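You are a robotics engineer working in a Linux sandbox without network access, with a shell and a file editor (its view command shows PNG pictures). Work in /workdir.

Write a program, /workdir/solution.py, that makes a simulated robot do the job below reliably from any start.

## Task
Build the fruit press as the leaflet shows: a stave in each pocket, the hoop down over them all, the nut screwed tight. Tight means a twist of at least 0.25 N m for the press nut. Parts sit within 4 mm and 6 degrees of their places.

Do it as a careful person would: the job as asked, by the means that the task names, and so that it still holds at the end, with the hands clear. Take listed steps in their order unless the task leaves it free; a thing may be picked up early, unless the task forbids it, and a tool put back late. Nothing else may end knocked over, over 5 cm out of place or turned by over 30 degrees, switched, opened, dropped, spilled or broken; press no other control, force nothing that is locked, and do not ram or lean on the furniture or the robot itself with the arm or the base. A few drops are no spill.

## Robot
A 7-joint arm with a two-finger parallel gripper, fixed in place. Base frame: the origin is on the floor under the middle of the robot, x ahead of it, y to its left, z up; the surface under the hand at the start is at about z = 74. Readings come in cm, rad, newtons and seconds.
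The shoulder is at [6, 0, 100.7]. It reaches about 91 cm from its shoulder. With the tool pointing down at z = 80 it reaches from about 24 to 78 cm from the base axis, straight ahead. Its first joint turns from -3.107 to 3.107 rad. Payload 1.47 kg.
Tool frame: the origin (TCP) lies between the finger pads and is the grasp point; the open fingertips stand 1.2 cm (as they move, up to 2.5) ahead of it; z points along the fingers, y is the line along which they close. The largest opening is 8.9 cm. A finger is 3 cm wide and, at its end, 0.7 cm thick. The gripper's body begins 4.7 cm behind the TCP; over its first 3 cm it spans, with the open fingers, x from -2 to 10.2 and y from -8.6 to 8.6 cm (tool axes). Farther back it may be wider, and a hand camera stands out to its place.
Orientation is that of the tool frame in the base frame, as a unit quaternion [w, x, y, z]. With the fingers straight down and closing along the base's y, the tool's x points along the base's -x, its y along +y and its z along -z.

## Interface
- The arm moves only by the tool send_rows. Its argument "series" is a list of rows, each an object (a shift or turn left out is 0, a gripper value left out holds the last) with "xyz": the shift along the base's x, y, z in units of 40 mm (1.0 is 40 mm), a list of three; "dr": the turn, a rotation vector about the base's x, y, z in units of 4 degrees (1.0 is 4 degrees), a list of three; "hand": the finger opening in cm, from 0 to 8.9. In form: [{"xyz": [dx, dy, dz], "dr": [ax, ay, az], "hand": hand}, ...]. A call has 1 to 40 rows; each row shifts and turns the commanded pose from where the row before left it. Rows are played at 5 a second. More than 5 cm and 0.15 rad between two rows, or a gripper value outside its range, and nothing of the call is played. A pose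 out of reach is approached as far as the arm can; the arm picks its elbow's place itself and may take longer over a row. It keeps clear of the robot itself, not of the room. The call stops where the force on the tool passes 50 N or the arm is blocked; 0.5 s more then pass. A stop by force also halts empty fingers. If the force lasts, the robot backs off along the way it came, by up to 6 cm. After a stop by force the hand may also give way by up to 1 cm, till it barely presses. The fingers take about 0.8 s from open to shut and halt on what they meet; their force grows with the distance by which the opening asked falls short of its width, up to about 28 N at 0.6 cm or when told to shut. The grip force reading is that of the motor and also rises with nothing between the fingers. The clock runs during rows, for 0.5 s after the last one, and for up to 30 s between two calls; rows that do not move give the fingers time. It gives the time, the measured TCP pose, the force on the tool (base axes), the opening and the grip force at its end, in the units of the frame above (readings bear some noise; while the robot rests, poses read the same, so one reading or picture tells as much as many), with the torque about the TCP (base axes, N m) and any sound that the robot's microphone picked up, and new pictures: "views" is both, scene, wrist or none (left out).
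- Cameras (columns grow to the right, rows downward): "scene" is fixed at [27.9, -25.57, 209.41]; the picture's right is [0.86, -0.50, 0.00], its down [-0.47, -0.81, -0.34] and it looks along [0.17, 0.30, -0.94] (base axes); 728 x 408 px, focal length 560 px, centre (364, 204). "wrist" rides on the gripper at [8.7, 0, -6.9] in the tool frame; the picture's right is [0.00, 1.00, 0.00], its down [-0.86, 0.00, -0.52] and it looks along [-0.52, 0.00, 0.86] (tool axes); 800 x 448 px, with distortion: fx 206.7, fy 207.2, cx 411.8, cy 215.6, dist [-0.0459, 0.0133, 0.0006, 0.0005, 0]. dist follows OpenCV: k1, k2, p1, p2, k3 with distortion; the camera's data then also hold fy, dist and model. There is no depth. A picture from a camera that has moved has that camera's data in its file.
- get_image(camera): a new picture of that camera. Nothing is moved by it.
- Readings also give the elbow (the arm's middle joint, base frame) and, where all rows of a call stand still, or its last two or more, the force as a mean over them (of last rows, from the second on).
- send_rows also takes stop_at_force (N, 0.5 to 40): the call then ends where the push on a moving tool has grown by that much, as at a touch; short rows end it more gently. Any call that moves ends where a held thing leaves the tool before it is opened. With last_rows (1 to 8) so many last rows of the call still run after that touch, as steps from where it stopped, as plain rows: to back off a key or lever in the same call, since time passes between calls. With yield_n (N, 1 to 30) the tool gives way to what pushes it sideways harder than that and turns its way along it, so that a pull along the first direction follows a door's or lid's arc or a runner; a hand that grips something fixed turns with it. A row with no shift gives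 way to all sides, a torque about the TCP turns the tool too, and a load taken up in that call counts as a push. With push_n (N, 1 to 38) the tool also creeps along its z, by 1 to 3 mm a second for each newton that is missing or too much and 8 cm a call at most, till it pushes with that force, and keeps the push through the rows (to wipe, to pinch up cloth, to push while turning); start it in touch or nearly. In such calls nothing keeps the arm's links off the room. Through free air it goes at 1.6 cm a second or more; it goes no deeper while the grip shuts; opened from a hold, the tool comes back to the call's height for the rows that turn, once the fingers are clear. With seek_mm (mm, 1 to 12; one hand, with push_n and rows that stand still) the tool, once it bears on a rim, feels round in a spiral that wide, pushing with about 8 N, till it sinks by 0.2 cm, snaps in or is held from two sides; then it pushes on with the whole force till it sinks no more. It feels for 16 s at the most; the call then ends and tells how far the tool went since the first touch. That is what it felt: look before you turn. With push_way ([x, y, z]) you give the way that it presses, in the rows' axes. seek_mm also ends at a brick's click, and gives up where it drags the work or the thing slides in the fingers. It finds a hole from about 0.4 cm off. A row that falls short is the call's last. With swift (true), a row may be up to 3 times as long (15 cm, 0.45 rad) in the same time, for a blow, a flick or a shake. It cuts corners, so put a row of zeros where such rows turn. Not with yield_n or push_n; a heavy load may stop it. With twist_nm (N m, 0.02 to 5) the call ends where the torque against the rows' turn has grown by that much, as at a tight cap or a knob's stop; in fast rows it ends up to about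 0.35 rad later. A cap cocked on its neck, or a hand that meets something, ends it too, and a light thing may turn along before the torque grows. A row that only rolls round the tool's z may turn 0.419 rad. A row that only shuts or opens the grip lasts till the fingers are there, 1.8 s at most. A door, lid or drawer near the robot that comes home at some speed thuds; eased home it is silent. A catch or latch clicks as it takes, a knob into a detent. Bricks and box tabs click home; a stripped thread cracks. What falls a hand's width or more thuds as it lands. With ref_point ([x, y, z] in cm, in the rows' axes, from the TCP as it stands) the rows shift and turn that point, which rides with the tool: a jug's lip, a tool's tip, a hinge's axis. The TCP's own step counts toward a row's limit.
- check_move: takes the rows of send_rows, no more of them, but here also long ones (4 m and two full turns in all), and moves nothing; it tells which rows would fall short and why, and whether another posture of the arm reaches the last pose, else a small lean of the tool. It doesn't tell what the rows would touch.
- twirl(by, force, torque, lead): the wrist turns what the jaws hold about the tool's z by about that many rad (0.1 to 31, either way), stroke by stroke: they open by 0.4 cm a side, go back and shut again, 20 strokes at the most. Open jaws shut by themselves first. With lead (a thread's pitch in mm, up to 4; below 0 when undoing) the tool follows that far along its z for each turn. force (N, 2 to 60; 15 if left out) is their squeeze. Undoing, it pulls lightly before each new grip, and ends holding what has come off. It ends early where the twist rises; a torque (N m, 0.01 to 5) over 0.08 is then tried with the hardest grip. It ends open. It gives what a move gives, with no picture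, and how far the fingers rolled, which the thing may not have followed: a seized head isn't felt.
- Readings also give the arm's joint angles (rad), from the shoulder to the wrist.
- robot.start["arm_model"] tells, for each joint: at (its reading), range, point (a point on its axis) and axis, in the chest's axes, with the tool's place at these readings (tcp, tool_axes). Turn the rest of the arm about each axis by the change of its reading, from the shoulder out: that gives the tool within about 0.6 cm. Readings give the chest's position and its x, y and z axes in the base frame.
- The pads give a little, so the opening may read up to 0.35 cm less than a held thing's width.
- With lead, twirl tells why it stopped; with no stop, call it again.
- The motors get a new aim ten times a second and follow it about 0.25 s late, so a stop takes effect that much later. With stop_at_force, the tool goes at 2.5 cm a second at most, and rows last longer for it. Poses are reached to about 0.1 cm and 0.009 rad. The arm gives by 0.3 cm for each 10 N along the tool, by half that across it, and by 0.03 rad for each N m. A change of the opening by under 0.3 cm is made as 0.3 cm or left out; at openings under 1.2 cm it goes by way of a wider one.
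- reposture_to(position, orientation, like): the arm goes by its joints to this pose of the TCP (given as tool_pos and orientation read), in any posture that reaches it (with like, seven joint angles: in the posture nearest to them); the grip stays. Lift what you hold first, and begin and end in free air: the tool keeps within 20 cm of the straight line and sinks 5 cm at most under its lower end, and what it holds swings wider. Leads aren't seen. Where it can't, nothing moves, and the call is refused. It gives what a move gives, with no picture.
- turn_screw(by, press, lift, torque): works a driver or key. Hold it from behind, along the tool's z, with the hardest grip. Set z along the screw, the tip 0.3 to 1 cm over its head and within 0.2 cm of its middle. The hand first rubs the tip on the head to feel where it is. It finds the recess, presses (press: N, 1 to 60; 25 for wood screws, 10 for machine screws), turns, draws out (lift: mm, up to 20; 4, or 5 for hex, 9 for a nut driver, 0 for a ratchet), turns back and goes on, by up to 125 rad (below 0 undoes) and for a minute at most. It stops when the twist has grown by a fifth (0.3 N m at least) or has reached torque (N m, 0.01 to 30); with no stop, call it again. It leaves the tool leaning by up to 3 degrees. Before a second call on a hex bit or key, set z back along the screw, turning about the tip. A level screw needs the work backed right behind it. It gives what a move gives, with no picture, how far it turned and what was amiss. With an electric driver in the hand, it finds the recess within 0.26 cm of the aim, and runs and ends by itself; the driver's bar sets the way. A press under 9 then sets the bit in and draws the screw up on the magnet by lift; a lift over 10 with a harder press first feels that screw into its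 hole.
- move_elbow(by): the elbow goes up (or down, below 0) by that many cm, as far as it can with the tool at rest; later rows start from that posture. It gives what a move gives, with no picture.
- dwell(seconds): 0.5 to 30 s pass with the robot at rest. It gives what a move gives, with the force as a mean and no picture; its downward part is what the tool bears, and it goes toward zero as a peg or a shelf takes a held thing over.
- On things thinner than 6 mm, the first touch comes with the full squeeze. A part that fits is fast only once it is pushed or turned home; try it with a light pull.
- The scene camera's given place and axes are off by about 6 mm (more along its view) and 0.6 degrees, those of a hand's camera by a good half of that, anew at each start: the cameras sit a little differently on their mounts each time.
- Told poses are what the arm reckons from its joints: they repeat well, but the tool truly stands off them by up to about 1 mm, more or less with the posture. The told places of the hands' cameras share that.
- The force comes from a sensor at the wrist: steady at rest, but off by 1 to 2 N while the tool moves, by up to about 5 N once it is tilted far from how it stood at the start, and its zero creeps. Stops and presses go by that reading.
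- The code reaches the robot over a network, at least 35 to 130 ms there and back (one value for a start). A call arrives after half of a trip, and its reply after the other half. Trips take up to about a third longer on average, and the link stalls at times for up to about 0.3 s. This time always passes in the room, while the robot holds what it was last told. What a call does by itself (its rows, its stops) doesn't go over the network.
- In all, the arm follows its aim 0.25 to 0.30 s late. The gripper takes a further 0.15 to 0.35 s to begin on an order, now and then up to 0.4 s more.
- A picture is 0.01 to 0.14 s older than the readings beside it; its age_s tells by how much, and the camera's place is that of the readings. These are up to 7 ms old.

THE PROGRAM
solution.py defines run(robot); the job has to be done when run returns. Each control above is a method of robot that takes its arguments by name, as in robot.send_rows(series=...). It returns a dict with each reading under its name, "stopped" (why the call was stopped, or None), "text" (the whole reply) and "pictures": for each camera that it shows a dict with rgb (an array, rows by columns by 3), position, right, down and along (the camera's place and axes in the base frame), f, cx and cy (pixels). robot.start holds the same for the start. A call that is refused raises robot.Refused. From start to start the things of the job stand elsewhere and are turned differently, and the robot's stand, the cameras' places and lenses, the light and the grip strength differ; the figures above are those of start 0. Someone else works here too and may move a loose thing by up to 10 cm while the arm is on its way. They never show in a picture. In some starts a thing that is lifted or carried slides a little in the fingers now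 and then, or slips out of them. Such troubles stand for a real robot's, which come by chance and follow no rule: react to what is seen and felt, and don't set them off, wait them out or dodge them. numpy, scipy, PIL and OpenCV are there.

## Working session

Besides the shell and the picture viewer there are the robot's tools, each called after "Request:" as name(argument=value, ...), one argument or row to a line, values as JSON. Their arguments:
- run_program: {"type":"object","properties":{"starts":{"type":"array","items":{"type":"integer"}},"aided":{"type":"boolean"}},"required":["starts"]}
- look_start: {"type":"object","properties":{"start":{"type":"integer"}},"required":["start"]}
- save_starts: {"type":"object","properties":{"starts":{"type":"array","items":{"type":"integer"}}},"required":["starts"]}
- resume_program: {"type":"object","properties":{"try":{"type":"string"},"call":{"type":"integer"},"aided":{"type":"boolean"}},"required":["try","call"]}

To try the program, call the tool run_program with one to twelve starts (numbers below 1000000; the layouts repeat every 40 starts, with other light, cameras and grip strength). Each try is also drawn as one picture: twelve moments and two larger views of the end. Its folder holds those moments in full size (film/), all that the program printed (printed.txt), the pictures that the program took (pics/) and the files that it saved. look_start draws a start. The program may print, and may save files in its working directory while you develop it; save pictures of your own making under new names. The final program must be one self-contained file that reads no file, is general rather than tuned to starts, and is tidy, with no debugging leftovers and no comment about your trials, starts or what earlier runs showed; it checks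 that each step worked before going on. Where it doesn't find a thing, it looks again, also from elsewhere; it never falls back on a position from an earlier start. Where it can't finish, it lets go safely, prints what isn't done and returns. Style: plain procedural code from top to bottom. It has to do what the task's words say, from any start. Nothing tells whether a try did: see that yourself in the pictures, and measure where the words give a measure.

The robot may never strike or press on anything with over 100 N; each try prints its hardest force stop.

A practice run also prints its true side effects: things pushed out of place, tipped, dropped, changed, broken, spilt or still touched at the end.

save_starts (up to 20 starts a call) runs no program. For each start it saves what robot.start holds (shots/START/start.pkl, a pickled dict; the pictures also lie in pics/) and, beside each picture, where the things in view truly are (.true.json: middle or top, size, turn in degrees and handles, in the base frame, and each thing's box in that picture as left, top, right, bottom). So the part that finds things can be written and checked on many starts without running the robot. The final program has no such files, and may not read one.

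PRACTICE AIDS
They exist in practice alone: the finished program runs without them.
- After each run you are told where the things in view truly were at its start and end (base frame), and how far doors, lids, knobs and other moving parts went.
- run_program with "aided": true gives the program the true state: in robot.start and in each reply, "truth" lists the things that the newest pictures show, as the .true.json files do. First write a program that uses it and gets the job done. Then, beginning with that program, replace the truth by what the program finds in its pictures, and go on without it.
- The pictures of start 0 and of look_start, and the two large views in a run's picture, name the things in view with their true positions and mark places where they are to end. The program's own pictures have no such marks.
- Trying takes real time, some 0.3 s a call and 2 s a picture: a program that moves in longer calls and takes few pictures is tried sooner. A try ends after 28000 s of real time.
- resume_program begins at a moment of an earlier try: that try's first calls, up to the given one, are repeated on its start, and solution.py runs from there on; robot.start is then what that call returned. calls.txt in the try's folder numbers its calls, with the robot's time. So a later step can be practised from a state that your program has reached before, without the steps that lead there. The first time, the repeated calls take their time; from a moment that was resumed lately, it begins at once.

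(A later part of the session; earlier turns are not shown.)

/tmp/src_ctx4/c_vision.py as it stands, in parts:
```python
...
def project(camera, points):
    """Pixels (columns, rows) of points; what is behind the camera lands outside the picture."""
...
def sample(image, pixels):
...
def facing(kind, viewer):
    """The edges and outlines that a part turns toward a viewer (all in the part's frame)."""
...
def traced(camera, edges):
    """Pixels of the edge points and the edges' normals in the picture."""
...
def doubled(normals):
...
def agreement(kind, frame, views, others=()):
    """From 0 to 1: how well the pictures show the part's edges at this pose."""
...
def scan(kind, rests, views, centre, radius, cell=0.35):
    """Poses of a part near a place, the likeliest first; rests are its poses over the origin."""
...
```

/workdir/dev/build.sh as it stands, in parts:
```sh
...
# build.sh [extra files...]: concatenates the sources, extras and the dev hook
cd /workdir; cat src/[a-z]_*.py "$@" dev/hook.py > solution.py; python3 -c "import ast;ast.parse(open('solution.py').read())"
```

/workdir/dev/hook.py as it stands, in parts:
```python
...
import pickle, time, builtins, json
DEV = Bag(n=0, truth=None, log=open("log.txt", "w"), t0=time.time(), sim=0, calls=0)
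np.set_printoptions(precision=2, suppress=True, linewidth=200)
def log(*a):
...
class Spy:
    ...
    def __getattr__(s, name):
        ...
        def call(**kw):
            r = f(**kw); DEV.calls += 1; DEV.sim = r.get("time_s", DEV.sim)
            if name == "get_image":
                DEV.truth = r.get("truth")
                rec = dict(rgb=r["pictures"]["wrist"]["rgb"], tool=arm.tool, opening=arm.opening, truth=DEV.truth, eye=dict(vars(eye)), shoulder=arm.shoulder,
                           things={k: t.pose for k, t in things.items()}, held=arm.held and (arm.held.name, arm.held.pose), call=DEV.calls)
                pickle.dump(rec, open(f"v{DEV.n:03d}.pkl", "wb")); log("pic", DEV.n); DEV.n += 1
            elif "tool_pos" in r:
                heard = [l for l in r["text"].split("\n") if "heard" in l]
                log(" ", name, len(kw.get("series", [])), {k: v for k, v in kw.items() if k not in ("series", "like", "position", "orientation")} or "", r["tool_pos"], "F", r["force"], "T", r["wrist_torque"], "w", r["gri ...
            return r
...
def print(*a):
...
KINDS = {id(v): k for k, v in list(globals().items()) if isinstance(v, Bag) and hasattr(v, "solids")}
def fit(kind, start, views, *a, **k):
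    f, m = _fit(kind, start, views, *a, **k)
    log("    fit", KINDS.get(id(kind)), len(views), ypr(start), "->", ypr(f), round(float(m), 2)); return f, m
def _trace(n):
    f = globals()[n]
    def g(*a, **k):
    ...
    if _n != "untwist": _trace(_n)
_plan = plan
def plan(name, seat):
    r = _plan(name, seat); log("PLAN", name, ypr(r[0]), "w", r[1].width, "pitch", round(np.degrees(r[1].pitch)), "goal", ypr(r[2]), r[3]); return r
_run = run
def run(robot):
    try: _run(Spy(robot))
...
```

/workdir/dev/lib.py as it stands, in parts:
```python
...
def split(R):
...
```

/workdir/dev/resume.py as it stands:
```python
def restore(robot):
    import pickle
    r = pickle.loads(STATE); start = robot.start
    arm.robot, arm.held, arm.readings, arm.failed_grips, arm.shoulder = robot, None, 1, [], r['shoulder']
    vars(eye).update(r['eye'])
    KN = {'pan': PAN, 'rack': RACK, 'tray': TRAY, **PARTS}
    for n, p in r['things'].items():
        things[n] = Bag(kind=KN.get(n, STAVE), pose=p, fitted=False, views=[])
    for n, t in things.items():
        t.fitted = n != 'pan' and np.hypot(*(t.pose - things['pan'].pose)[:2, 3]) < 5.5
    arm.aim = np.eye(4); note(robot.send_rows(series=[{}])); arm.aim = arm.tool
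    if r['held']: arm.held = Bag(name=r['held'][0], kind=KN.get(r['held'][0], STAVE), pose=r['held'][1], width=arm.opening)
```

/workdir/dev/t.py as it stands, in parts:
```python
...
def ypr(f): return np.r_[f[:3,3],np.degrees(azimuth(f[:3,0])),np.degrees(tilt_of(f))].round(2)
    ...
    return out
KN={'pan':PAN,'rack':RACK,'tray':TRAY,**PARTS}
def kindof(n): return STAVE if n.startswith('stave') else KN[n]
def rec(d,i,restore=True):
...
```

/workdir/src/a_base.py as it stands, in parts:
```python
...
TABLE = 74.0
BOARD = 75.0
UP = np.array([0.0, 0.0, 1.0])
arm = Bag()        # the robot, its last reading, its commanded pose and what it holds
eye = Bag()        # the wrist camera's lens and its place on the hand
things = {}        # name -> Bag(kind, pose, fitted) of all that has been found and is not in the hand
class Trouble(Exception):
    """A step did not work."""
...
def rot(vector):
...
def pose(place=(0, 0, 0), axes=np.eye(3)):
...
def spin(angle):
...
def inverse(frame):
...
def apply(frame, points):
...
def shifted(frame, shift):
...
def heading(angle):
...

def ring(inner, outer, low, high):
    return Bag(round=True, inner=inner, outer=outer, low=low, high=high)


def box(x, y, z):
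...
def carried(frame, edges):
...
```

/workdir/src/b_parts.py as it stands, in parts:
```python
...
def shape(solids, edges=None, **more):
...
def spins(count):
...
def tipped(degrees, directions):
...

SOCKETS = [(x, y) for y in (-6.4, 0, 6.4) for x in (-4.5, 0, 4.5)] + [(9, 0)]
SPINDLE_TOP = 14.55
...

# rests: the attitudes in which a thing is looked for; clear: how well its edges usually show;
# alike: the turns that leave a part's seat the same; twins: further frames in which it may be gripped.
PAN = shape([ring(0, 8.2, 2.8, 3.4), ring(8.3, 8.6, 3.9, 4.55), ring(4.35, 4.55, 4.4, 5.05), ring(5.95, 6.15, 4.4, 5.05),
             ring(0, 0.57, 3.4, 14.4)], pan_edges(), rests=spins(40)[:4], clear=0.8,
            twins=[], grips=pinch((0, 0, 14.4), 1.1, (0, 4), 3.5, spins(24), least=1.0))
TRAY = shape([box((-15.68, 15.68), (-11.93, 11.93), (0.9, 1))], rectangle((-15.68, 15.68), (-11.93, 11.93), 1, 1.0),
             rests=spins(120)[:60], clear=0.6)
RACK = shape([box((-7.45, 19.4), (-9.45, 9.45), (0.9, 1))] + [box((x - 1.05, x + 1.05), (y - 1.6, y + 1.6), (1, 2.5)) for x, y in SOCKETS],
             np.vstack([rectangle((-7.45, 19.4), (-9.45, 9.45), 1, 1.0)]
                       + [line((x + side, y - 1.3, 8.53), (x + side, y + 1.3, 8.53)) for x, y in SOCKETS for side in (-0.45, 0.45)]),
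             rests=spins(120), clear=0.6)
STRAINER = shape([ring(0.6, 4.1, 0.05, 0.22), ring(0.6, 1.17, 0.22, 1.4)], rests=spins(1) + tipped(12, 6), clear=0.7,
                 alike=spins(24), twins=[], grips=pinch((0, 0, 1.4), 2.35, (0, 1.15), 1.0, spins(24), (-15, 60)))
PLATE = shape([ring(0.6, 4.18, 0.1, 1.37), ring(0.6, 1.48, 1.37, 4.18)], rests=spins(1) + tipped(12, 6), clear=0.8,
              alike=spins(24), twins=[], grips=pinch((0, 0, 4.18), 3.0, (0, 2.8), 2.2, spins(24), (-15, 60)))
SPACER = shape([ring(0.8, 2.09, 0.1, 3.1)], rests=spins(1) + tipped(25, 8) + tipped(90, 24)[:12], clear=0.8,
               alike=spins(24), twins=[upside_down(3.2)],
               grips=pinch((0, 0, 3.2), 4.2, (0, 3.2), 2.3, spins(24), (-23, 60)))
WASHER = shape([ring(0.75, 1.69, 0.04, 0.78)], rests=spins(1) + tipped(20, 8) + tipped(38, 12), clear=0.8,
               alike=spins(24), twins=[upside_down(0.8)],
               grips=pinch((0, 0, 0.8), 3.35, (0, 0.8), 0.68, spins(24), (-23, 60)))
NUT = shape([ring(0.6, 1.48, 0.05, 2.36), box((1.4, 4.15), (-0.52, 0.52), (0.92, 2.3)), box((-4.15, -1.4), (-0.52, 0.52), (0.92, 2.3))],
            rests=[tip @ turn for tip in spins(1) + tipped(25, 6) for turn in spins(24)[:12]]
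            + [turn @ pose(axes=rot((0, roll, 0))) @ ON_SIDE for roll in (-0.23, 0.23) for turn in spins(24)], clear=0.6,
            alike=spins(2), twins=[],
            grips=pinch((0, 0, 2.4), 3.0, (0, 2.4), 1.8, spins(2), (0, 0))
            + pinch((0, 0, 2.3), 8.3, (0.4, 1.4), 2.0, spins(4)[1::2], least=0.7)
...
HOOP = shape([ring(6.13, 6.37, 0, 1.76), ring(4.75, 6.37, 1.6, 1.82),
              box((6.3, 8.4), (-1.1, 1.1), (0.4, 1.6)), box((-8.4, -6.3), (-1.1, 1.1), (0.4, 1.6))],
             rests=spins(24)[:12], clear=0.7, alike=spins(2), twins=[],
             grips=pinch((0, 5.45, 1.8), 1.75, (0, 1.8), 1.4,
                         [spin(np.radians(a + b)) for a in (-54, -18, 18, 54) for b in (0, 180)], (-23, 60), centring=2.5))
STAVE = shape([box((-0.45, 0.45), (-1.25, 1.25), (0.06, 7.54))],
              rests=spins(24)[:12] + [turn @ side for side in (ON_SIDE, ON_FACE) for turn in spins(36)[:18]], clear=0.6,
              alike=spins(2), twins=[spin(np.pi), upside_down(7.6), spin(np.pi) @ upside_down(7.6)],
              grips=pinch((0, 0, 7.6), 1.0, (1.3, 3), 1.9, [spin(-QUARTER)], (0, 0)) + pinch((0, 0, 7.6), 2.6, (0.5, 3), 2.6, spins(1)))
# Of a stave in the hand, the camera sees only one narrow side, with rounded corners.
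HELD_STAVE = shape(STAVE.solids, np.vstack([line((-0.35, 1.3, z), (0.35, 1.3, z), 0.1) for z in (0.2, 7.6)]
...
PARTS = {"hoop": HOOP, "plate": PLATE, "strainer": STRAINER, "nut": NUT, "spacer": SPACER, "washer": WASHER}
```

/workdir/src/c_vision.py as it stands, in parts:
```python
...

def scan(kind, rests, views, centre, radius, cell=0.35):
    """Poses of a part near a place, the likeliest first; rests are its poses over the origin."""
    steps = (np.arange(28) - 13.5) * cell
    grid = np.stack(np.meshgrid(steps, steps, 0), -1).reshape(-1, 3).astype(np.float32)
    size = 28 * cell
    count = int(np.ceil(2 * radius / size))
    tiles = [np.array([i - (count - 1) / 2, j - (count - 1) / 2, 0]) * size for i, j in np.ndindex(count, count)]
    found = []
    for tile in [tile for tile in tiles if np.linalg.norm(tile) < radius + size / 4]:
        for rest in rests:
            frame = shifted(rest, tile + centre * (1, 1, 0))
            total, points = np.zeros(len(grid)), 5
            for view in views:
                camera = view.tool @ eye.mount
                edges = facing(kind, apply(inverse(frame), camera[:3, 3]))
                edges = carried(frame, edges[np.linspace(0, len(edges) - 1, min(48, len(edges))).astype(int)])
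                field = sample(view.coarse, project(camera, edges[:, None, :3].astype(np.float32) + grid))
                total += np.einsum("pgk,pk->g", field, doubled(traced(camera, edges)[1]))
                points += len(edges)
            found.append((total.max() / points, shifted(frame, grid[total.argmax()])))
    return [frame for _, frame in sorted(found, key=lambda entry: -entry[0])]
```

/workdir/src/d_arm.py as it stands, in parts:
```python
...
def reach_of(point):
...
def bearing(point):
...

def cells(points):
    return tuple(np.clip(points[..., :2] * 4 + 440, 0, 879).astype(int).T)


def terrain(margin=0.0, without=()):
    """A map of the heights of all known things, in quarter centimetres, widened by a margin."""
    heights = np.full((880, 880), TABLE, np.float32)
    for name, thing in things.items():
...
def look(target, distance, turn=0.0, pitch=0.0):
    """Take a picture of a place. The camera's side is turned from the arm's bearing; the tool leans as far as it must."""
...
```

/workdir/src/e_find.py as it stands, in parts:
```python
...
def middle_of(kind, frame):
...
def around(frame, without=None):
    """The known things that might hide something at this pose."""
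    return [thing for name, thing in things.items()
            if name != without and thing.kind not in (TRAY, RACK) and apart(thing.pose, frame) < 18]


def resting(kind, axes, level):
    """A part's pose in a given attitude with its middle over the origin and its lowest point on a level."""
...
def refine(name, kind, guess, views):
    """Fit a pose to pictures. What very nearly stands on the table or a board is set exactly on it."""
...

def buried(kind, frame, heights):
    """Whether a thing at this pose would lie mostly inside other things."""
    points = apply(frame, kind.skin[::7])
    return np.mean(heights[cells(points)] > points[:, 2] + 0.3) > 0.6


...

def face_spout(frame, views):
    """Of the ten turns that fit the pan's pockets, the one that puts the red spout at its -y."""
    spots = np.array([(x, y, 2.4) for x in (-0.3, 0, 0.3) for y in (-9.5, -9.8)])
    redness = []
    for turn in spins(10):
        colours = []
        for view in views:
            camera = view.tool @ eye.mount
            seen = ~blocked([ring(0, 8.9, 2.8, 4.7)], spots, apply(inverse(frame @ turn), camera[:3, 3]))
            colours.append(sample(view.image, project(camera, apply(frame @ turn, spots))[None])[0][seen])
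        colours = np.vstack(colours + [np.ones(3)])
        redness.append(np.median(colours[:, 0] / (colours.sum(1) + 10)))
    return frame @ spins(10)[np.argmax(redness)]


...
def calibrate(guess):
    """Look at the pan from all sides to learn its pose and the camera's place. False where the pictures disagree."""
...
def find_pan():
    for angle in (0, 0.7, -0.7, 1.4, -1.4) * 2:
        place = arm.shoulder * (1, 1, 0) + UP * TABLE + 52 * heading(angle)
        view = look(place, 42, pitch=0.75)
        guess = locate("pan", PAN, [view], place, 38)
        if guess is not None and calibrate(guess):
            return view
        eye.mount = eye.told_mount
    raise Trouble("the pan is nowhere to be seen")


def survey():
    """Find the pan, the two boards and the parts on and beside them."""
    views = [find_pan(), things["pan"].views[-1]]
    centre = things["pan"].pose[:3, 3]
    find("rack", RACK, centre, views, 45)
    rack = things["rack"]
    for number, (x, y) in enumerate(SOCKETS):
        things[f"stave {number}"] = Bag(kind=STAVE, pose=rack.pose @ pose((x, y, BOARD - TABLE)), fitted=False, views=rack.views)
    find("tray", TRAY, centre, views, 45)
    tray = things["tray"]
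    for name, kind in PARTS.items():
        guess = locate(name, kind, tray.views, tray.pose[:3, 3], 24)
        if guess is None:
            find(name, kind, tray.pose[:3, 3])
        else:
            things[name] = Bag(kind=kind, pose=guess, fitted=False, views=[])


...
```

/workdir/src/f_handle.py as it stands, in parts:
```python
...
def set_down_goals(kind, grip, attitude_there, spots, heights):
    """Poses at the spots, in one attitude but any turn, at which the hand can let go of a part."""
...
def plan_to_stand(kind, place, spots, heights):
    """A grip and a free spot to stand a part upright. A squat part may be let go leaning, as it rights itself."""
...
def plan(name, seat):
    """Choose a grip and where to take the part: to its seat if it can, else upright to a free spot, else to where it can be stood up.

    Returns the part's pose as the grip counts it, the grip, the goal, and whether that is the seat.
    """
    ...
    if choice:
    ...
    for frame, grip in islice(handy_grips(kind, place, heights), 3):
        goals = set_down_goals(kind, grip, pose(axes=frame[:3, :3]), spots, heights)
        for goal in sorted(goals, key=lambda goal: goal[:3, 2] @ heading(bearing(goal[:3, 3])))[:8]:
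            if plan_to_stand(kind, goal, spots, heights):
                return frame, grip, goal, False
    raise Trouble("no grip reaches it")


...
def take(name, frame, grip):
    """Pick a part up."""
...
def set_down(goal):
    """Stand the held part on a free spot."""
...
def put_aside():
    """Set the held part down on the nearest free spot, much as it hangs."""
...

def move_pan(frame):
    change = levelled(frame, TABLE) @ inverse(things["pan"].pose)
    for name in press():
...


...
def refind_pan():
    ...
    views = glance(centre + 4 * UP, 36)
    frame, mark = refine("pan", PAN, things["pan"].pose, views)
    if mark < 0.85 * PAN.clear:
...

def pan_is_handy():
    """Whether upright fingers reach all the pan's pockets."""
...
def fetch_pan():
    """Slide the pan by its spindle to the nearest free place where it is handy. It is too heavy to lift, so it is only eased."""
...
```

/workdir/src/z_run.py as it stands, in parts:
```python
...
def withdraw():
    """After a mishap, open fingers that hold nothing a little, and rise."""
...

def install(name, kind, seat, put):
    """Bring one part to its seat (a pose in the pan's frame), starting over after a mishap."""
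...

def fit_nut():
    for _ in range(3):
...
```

View /workdir/dev/v.png

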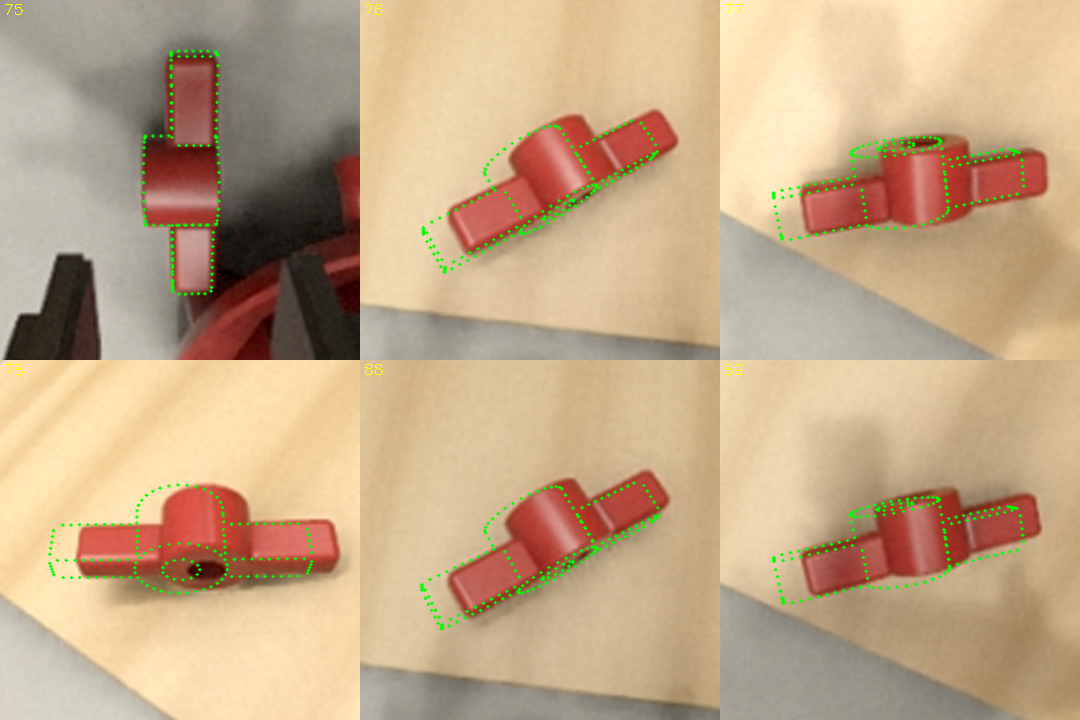

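```bash
cd /workdir; python3 - <<'E'
def sub(f,a,b):
    s=open(f).read(); assert s.count(a)==1,(f,a,s.count(a)); open(f,'w').write(s.replace(a,b))
def cut(f,a,b,new):
    s=open(f).read(); i=s.index(a); j=s.index(b,i) if b else len(s); open(f,'w').write(s[:i]+new+s[j:])
B,C,D,E_,F,Z='src/b_parts.py','src/c_vision.py','src/d_arm.py','src/e_find.py','src/f_handle.py','src/z_run.py'
sub(B,'''SOCKETS = [''','''def tumbled(most, step, turns):
    """Attitudes tipped by up to `most` degrees, `step` degrees apart, each with a number of turns within a half turn."""
    return [spin(angle) @ pose(axes=rot((0, tip, 0))) @ turn
            for tip in np.radians(np.arange(0, most + 1, step))
            for angle in np.linspace(0, 2 * np.pi, max(1, round(360 * np.sin(tip) / step)), endpoint=False)
            for turn in spins(2 * turns)[:turns]]


SOCKETS = [''')
sub(B,"# rests: the attitudes in which a thing is looked for; clear:","# rests: the attitudes in which a thing is first looked for; falls: those that it may have after a fall;\n# clear:")
sub(B,"""rests=spins(1) + tipped(12, 6), clear=0.7,
                 alike""","""rests=spins(1) + tipped(12, 6), falls=tumbled(180, 12, 1),
                 clear=0.7, alike""")
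sub(B,"""rests=spins(1) + tipped(12, 6), clear=0.8,
              alike""","""rests=spins(1) + tipped(12, 6), falls=tumbled(180, 12, 1),
              clear=0.8, alike""")
sub(B,"""tipped(90, 24)[:12], clear=0.8,
               alike""","""tipped(90, 24)[:12], falls=tumbled(90, 15, 1),
               clear=0.8, alike""")
sub(B,"""tipped(38, 12), clear=0.8,
               alike""","""tipped(38, 12), falls=tumbled(90, 15, 1),
               clear=0.8, alike""")
sub(B,"""for turn in spins(24)], clear=0.6,
            alike=spins(2)""","""for turn in spins(24)],
            falls=tumbled(180, 18, 10), clear=0.7, alike=spins(2)""")
sub(B,"rests=spins(24)[:12], clear=0.7,","rests=spins(24)[:12], falls=tumbled(60, 10, 6), clear=0.7,")
sub(B,"""spins(36)[:18]], clear=0.6,
              alike""","""spins(36)[:18]],
              falls=tumbled(90, 11.25, 6), clear=0.65, alike""")
sub(B,"""# Of a stave in the hand""","""# Other things stand on the table beyond the rack; the hand keeps above them.
CLUTTER = shape([box((-12, 24), (11, 30), (11.9, 12))])
# Of a stave in the hand""")
# cells moves to the base section
sub(D,'''def cells(points):
    return tuple(np.clip(points[..., :2] * 4 + 440, 0, 879).astype(int).T)


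''','')
sub('src/a_base.py','''def ring(inner''','''def cells(points):
    """Where points fall on a map of heights."""
    index = np.clip(points[..., :2] * 4 + 440, 0, 879).astype(int)
    return index[..., 0], index[..., 1]


def ring(inner''')
cut(C,'def scan(',None,'''def scan(kind, rests, views, centre, radius, heights=None):
    """Poses of a part near a place, the likeliest first. The rests are its poses over the origin; given heights, it is laid on them."""
    steps, size = (np.arange(28) - 13.5) * 0.35, 28 * 0.35
    square = np.stack(np.meshgrid(steps, steps, 0), -1).reshape(-1, 3).astype(np.float32)
    count = int(np.ceil(2 * radius / size))
    tiles = [np.array([i - (count - 1) / 2, j - (count - 1) / 2, 0]) * size for i, j in np.ndindex(count, count)]
    feet = kind.skin[np.random.default_rng(0).permutation(len(kind.skin))[:200]]
    found = []
    for tile in [tile for tile in tiles if np.linalg.norm(tile) < radius + size / 4]:
        for rest in rests:
            frame, grid = shifted(rest, tile + centre * (1, 1, 0)), square.copy()
            if heights is not None:
                points = apply(frame, feet).astype(np.float32)[:, None]
                grid[:, 2] = (heights[cells(points + square)] - points[..., 2]).max(0)
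            total, weight = np.zeros(len(grid)), 5
            for view in views:
                camera = view.tool @ eye.mount
                edges = facing(kind, apply(inverse(frame), camera[:3, 3]))
                edges = carried(frame, edges[np.linspace(0, len(edges) - 1, min(48, len(edges))).astype(int)])
                field = sample(view.coarse, project(camera, edges[:, None, :3].astype(np.float32) + grid))
                total += np.einsum("pgk,pk->g", field, doubled(traced(camera, edges)[1]))
                weight += len(edges)
            found.append((total.max() / weight, shifted(frame, grid[total.argmax()])))
    return [frame for _, frame in sorted(found, key=lambda entry: -entry[0])]
''')
sub(E_,"thing.kind not in (TRAY, RACK) and","thing.kind not in (TRAY, RACK, CLUTTER) and")
cut(E_,'def buried(','def face_spout(','''def plausible(kind, frame, heights):
    """Whether a thing at this pose would neither lie mostly inside other things nor hang in the air."""
    points = apply(frame, kind.skin[::7])
    depths = heights[cells(points)] - points[:, 2]
    return kind in (PAN, TRAY, RACK) or (np.mean(depths > 0.3) < 0.6 and depths.max() > -0.9)


def locate(name, kind, views, place, radius, hints=(), fallen=False):
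    """The pose near a place at which the pictures best show a thing, and its mark as a share of a clear one.

    The hints are poses to try first. With `fallen`, all attitudes are tried where the usual ones do not show it clearly.
    """
    heights = terrain(0.25, without=[name, "clutter"])
    fits = [(None, 0)] + [refine(name, kind, hint, views) for hint in hints]
    if kind in (PAN, TRAY, RACK):
        searches = [([shifted(rest, UP * TABLE) for rest in kind.rests], None, 12)]
    else:
        searches = [([resting(kind, rest, level) for rest in kind.rests for level in (TABLE, BOARD)], None, 12)]
        if fallen:
            searches.append(([resting(kind, fall, BOARD) for fall in kind.falls], terrain(without=[name, "clutter"]), 40))
    for rests, ground, most in searches:
        if max(mark for _, mark in fits) > kind.clear:
            break
        tried = []
        for guess in scan(kind, rests, views, place, radius, ground):
            middle = middle_of(kind, guess)
            if len(tried) < most and sum(np.linalg.norm(middle - other) < 2.5 for other in tried) < most / 3 and plausible(kind, guess, heights):
                tried.append(middle)
                fits += [entry for entry in [refine(name, kind, guess, views)] if plausible(kind, entry[0], heights)]
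    frame, mark = max(fits, key=lambda entry: entry[1])
    return frame, mark / kind.clear


def glance(place, distance):
    """Two pictures of a stretch of the table."""
    return [look(place - 12 * heading(bearing(place)), distance, pitch=0.55), look(place, distance, pitch=0.3)]


def inspect(name, kind, guess, least=0.7):
    """Look at a thing from close by and note its exact pose. False where it is not there."""
    things[name] = thing = Bag(kind=kind, pose=guess, fitted=False, views=[])
    middle = middle_of(kind, guess)
    if kind in (PAN, TRAY, RACK):
        thing.views = glance(middle, 31)
    else:
        pitch = np.clip((reach_of(middle) - 55) / 45, 0.1, 0.65)
        distance = 21 if kind is HOOP else 18
        thing.views = [look(middle, distance, -0.4, pitch + 0.5), look(middle, distance, 0, pitch)]
    thing.pose, share = locate(name, kind, thing.views, middle, 4, [guess], fallen=True)
    if share < least:
        del things[name]
    return name in things


def find(name, kind, near, views=None, radius=14, hints=()):
    """Look for a thing near a place, then all over the table; at first only a clear sight of it will do."""
    things.pop(name, None)
    near = np.array([*near[:2], BOARD])
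    sweep = [arm.shoulder * (1, 1, 0) + UP * BOARD + reach * heading(angle)
             for reach in (45, 70) for angle in np.arange(-1.5, 1.6, 0.5)]
    sweep.sort(key=lambda place: np.linalg.norm(place - near))
    for least in (0.85, 0.6):
        for place in [near] + sweep:
            fallen = least < 0.7 or np.linalg.norm(place - near) < 20
            guess, share = locate(name, kind, views or glance(place, 27 if place is near else 42), place, radius, hints, fallen)
            if share > 0.55 and inspect(name, kind, guess, least):
                return
            views, radius = None, 20
    raise Trouble(f"the {name} is nowhere to be seen")


''')
sub(E_,'''        guess = locate("pan", PAN, [view], place, 38)
        if guess is not None and calibrate(guess):''','''        guess, share = locate("pan", PAN, [view], place, 38)
        if share > 0.55 and calibrate(guess):''')
sub(E_,'''        guess = locate(name, kind, tray.views, tray.pose[:3, 3], 24)
        if guess is None:''','''        guess, share = locate(name, kind, tray.views, tray.pose[:3, 3], 24)
        if share < 0.55:''')
sub(E_,'''    find("tray", TRAY''','''    things["clutter"] = Bag(kind=CLUTTER, pose=rack.pose, fitted=False)
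    find("tray", TRAY''')
cut(F,'''    frame, mark = refine("pan"''','''    move_pan(frame)
    views = [look''','''    frame, share = locate("pan", PAN, views, centre, 16, [things["pan"].pose])
    if share < 0.55:
        raise Trouble("the pan is no longer to be seen")
''')
sub(F,'''        goals = set_down_goals(kind, grip, pose(axes=frame[:3, :3]), spots, heights)
        for goal in sorted(goals, key=lambda goal: goal[:3, 2] @ heading(bearing(goal[:3, 3])))[:8]:
            if plan_to_stand(kind, goal, spots, heights):
                return frame, grip, goal, False
''','''        goals = set_down_goals(kind, grip, pose(axes=frame[:3, :3]), spots, heights)
        for goal in sorted(goals, key=lambda goal: goal[:3, 2] @ heading(bearing(goal[:3, 3])))[:8]:
            if plan_to_stand(kind, goal, spots, heights):
                return frame, grip, goal, False
''')
E
grep -n "locate(\|buried" src/*.py | cut -c1-140
cat > /tmp/a.py <<'E'
exec(open('/workdir/dev/t.py').read())
# side of the pan in the rack's frame, over the recorded runs
for d in sorted(glob.glob('runs/019_*'))+sorted(glob.glob('runs/015_*'))+['runs/017_start21']:
    rec(d,14); print(d[5:],apply(inverse(things['rack'].pose),things['pan'].pose[:3,3]).round(0),end='; ')
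print({k:len(v.falls) for k,v in {**PARTS,'s':STAVE}.items()})
d='runs/019_start30'
V=[rec(d,76),rec(d,77)]; g=things['nut'].pose; t=time.time()
f,s=locate('nut',NUT,V,middle_of(NUT,g),4,[g],True); print(ypr(f),s,time.time()-t)
NUT.rests=NUT.rests[:1]; t=time.time(); f,s=locate('nut',NUT,V,middle_of(NUT,g),4,[g],True); print(ypr(f),s,time.time()-t)
E
python3 /tmp/a.py
```

```text
src/e_find.py:45:def locate(name, kind, views, place, radius, hints=(), fallen=False):
src/e_find.py:86:    thing.pose, share = locate(name, kind, thing.views, middle, 4, [guess], fallen=True)
src/e_find.py:102:            guess, share = locate(name, kind, views or glance(place, 27 if place is near else 42), place, radius, hints, f
src/e_find.py:154:        guess, share = locate("pan", PAN, [view], place, 38)
src/e_find.py:173:        guess, share = locate(name, kind, tray.views, tray.pose[:3, 3], 24)
src/f_handle.py:199:    frame, share = locate("pan", PAN, views, centre, 16, [things["pan"].pose])
019_start27 [ 13. -26.   0.]; 019_start3 [ -3. -28.  -0.]; 019_start30 [  4. -29.  -0.]; 019_start4 [  4. -27.  -0.]; 019_start6 [ -2. -24.   0.]; 019_start8 [ 18. -25.   0.]; 015_start14 [ 12. -27.   0.]; 015_start2 [ -4. -22.  -0.]; 015_start9 [ 11. -29.   0.]; 017_start21 [  5. -28.  -0.]; {'hoop': 714, 'plate': 288, 'strainer': 288, 'nut': 1280, 'spacer': 104, 'washer': 104, 's': 1080}
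[  44.87  -56.73   76.51 -138.18   90.92] 1.0595459 1.2616181373596191
[  44.88  -56.78   76.51 -139.73   90.03] 1.0752326 10.895803213119507
```

```bash
cd /workdir; python3 - <<'E'
def sub(f,a,b):
    s=open(f).read(); assert s.count(a)==1,(f,a,s.count(a)); open(f,'w').write(s.replace(a,b))
def cut(f,a,b,new):
    s=open(f).read(); i=s.index(a); j=s.index(b,i) if b else len(s); open(f,'w').write(s[:i]+new+s[j:])
B,C,D,E_,F,Z='src/b_parts.py','src/c_vision.py','src/d_arm.py','src/e_find.py','src/f_handle.py','src/z_run.py'
sub(E_,"radius=14, hints=()):","radius=14):")
sub(E_,"place, radius, hints, fallen)\n            if share","place, radius, fallen=fallen)\n            if share")
cut(Z,"def install(","def fit_nut(",'''def track(name, kind, goal, last_seen, sure):
    """Make sure where a part is. One that was lost may have dropped into its place by itself."""
    if name in things:
        found = (sure and things[name].views) or inspect(name, kind, things[name].pose)
    else:
        found = inspect(name, kind, goal, 0.9)
    if not found:
        find(name, kind, last_seen)
    offset = middle_of(kind, things[name].pose) - middle_of(kind, goal)
    if kind is not NUT and np.linalg.norm(offset) < 0.35 and abs(things[name].pose[2, 2]) > 0.995:
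        things[name].fitted = True


def install(name, kind, seat, put):
    """Bring one part to its seat (a pose in the pan's frame), starting over after a mishap."""
    last_seen, sure, misses = things["pan"].pose[:3, 3], True, 0
    arm.failed_grips = []
    for _ in range(20):
        try:
            if arm.held and (misses > 1 or not pan_is_handy()):
                put_aside()
            if not arm.held:
                if not pan_is_handy():
                    fetch_pan()
                if name in things:
                    last_seen = middle_of(kind, things[name].pose)
                track(name, kind, things["pan"].pose @ seat, last_seen, sure)
                if things[name].fitted:
                    return
                frame, grip, goal, to_seat = plan(name, seat)
                place, misses = inverse(things["pan"].pose) @ goal, 0 if to_seat else 2
                take(name, frame, grip)
                if not to_seat:
                    set_down(goal)
                    continue
            put(place)
            return
        except Trouble as trouble:
            print(f"{name}: {trouble}")
            last_seen, sure, misses = arm.tool[:3, 3], False, misses + 1
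            withdraw()
    raise Trouble(f"the {name} is not in its place")


''')
sub('dev/t.py',"KN={'pan':PAN,","KN={'clutter':CLUTTER,'pan':PAN,")
sub('dev/t.py',"n.startswith('stave')","'stave' in n")
sub('dev/resume.py',"KN = {'pan': PAN,","KN = {'clutter': CLUTTER, 'pan': PAN,")
s=open('dev/hook.py').read()
s=s.replace('''            r = f(**kw); DEV''','''            if name == "send_rows" and globals().get("meddle"): kw = meddle(kw)
            r = f(**kw); DEV''')
s=s.replace('''_plan = plan
''','''_locate = locate
def locate(name, kind, views, place, radius, *a, **k):
    DEV.quiet = True; t = time.time()
    try: f, m = _locate(name, kind, views, place, radius, *a, **k)
    finally: DEV.quiet = False
    tr = ""
    if f is not None and DEV.truth:
        mid = middle_of(kind, f); key = name.split()[0]
        c = [t_ for t_ in DEV.truth if key in t_["name"] and "board" not in t_["name"]]
        if c: b = min(c, key=lambda t_: np.linalg.norm(mid - t_["centre"])); tr = f"truth off {np.linalg.norm(mid - b['centre']):.2f} tilt {b['tilt']}"
    log("LOCATE", name, radius, f is not None and ypr(f), round(float(m), 2), f"{time.time() - t:.0f}s", tr); return f, m
_plan = plan
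''')
s=s.replace('''    log("    fit", KINDS''','''    if not DEV.quiet: log("    fit", KINDS''').replace("round(float(m), 2)); return f, m\n_","round(float(m), 2))\n    return f, m\n_").replace("round(float(m), 2)); return f, m\ndef _trace","round(float(m), 2))\n    return f, m\ndef _trace").replace("sim=0, calls=0)","sim=0, calls=0, quiet=False)")
s=s.replace('''_run = run
''','''_fm = fit_mount
def fit_mount(g, v):
    DEV.quiet = True; f = _fm(g, v); DEV.quiet = False
    log("    fit PAN 6", ypr(f), np.round([agreement(PAN, f, [x]) for x in v], 2)); return f
_run = run
''')
open('dev/hook.py','w').write(s)
E
cat > dev/run_drop.py <<'E'

# forced drops: the first carry of some parts is cut short and the fingers open
DROP = Bag(done=set(), rng=None, in_hover=False)
def meddle(kw):
    rows = kw["series"]
    if DROP.rng is None: DROP.rng = np.random.default_rng(int(abs(arm.shoulder[2] * 1000 + eye.f * 1000 if hasattr(eye, "f") else 0)) % 100000)
    if not (DROP.in_hover and arm.held and len(rows) > 8) or arm.held.name in DROP.done: return kw
    DROP.done.add(arm.held.name)
    if DROP.rng.random() > (0.6 if arm.held.kind is STAVE else 0.5): return kw
    k = DROP.rng.integers(2, len(rows) - 2)
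    rows = [dict(r) for r in rows[:k + 3]]; rows[k]["hand"] = min(8.9, arm.opening + 1.2)
    log("DROP", arm.held.name, k, len(kw["series"]))
    return dict(series=rows + [{}] * 2 + [{"xyz": [0, 0, 0.5]}] * 2 + [{"hand": 0}] + [{}] * 4)
_hover0 = hover
def hover(*a):
    DROP.in_hover = True
    try: _hover0(*a)
    finally: DROP.in_hover = False
_install0 = install
def install(name, kind, seat, put):
    try: _install0(name, kind, seat, put)
    except Trouble as e:
        print("GAVE UP", name)
        if kind is not STAVE: raise
        if arm.held: put_aside()
        lost = things.pop(name, None)
        if lost: lost.kind = Bag(**vars(STAVE)); things["lost " + name] = lost
        things[name] = Bag(kind=STAVE, pose=things["pan"].pose @ pose((0, 0, -20)), fitted=True)
E
sed -i 's/for _ in range(20):/for _ in range(ATTEMPTS):/; s/^# -* the job$/&\n\nATTEMPTS = 20       # for each part\n/' src/z_run.py
echo "ATTEMPTS = 9" >> dev/run_drop.py; dev/build.sh dev/run_drop.py; grep -n -A4 "^def fit(kind, start, views, \*a" solution.py
```

```text
1486:def fit(kind, start, views, *a, **k):
1487-    f, m = _fit(kind, start, views, *a, **k)
1488-    if not DEV.quiet: log("    fit", KINDS.get(id(kind)), len(views), ypr(start), "->", ypr(f), round(float(m), 2))
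1489-    return f, m
1490-def _trace(n):
```

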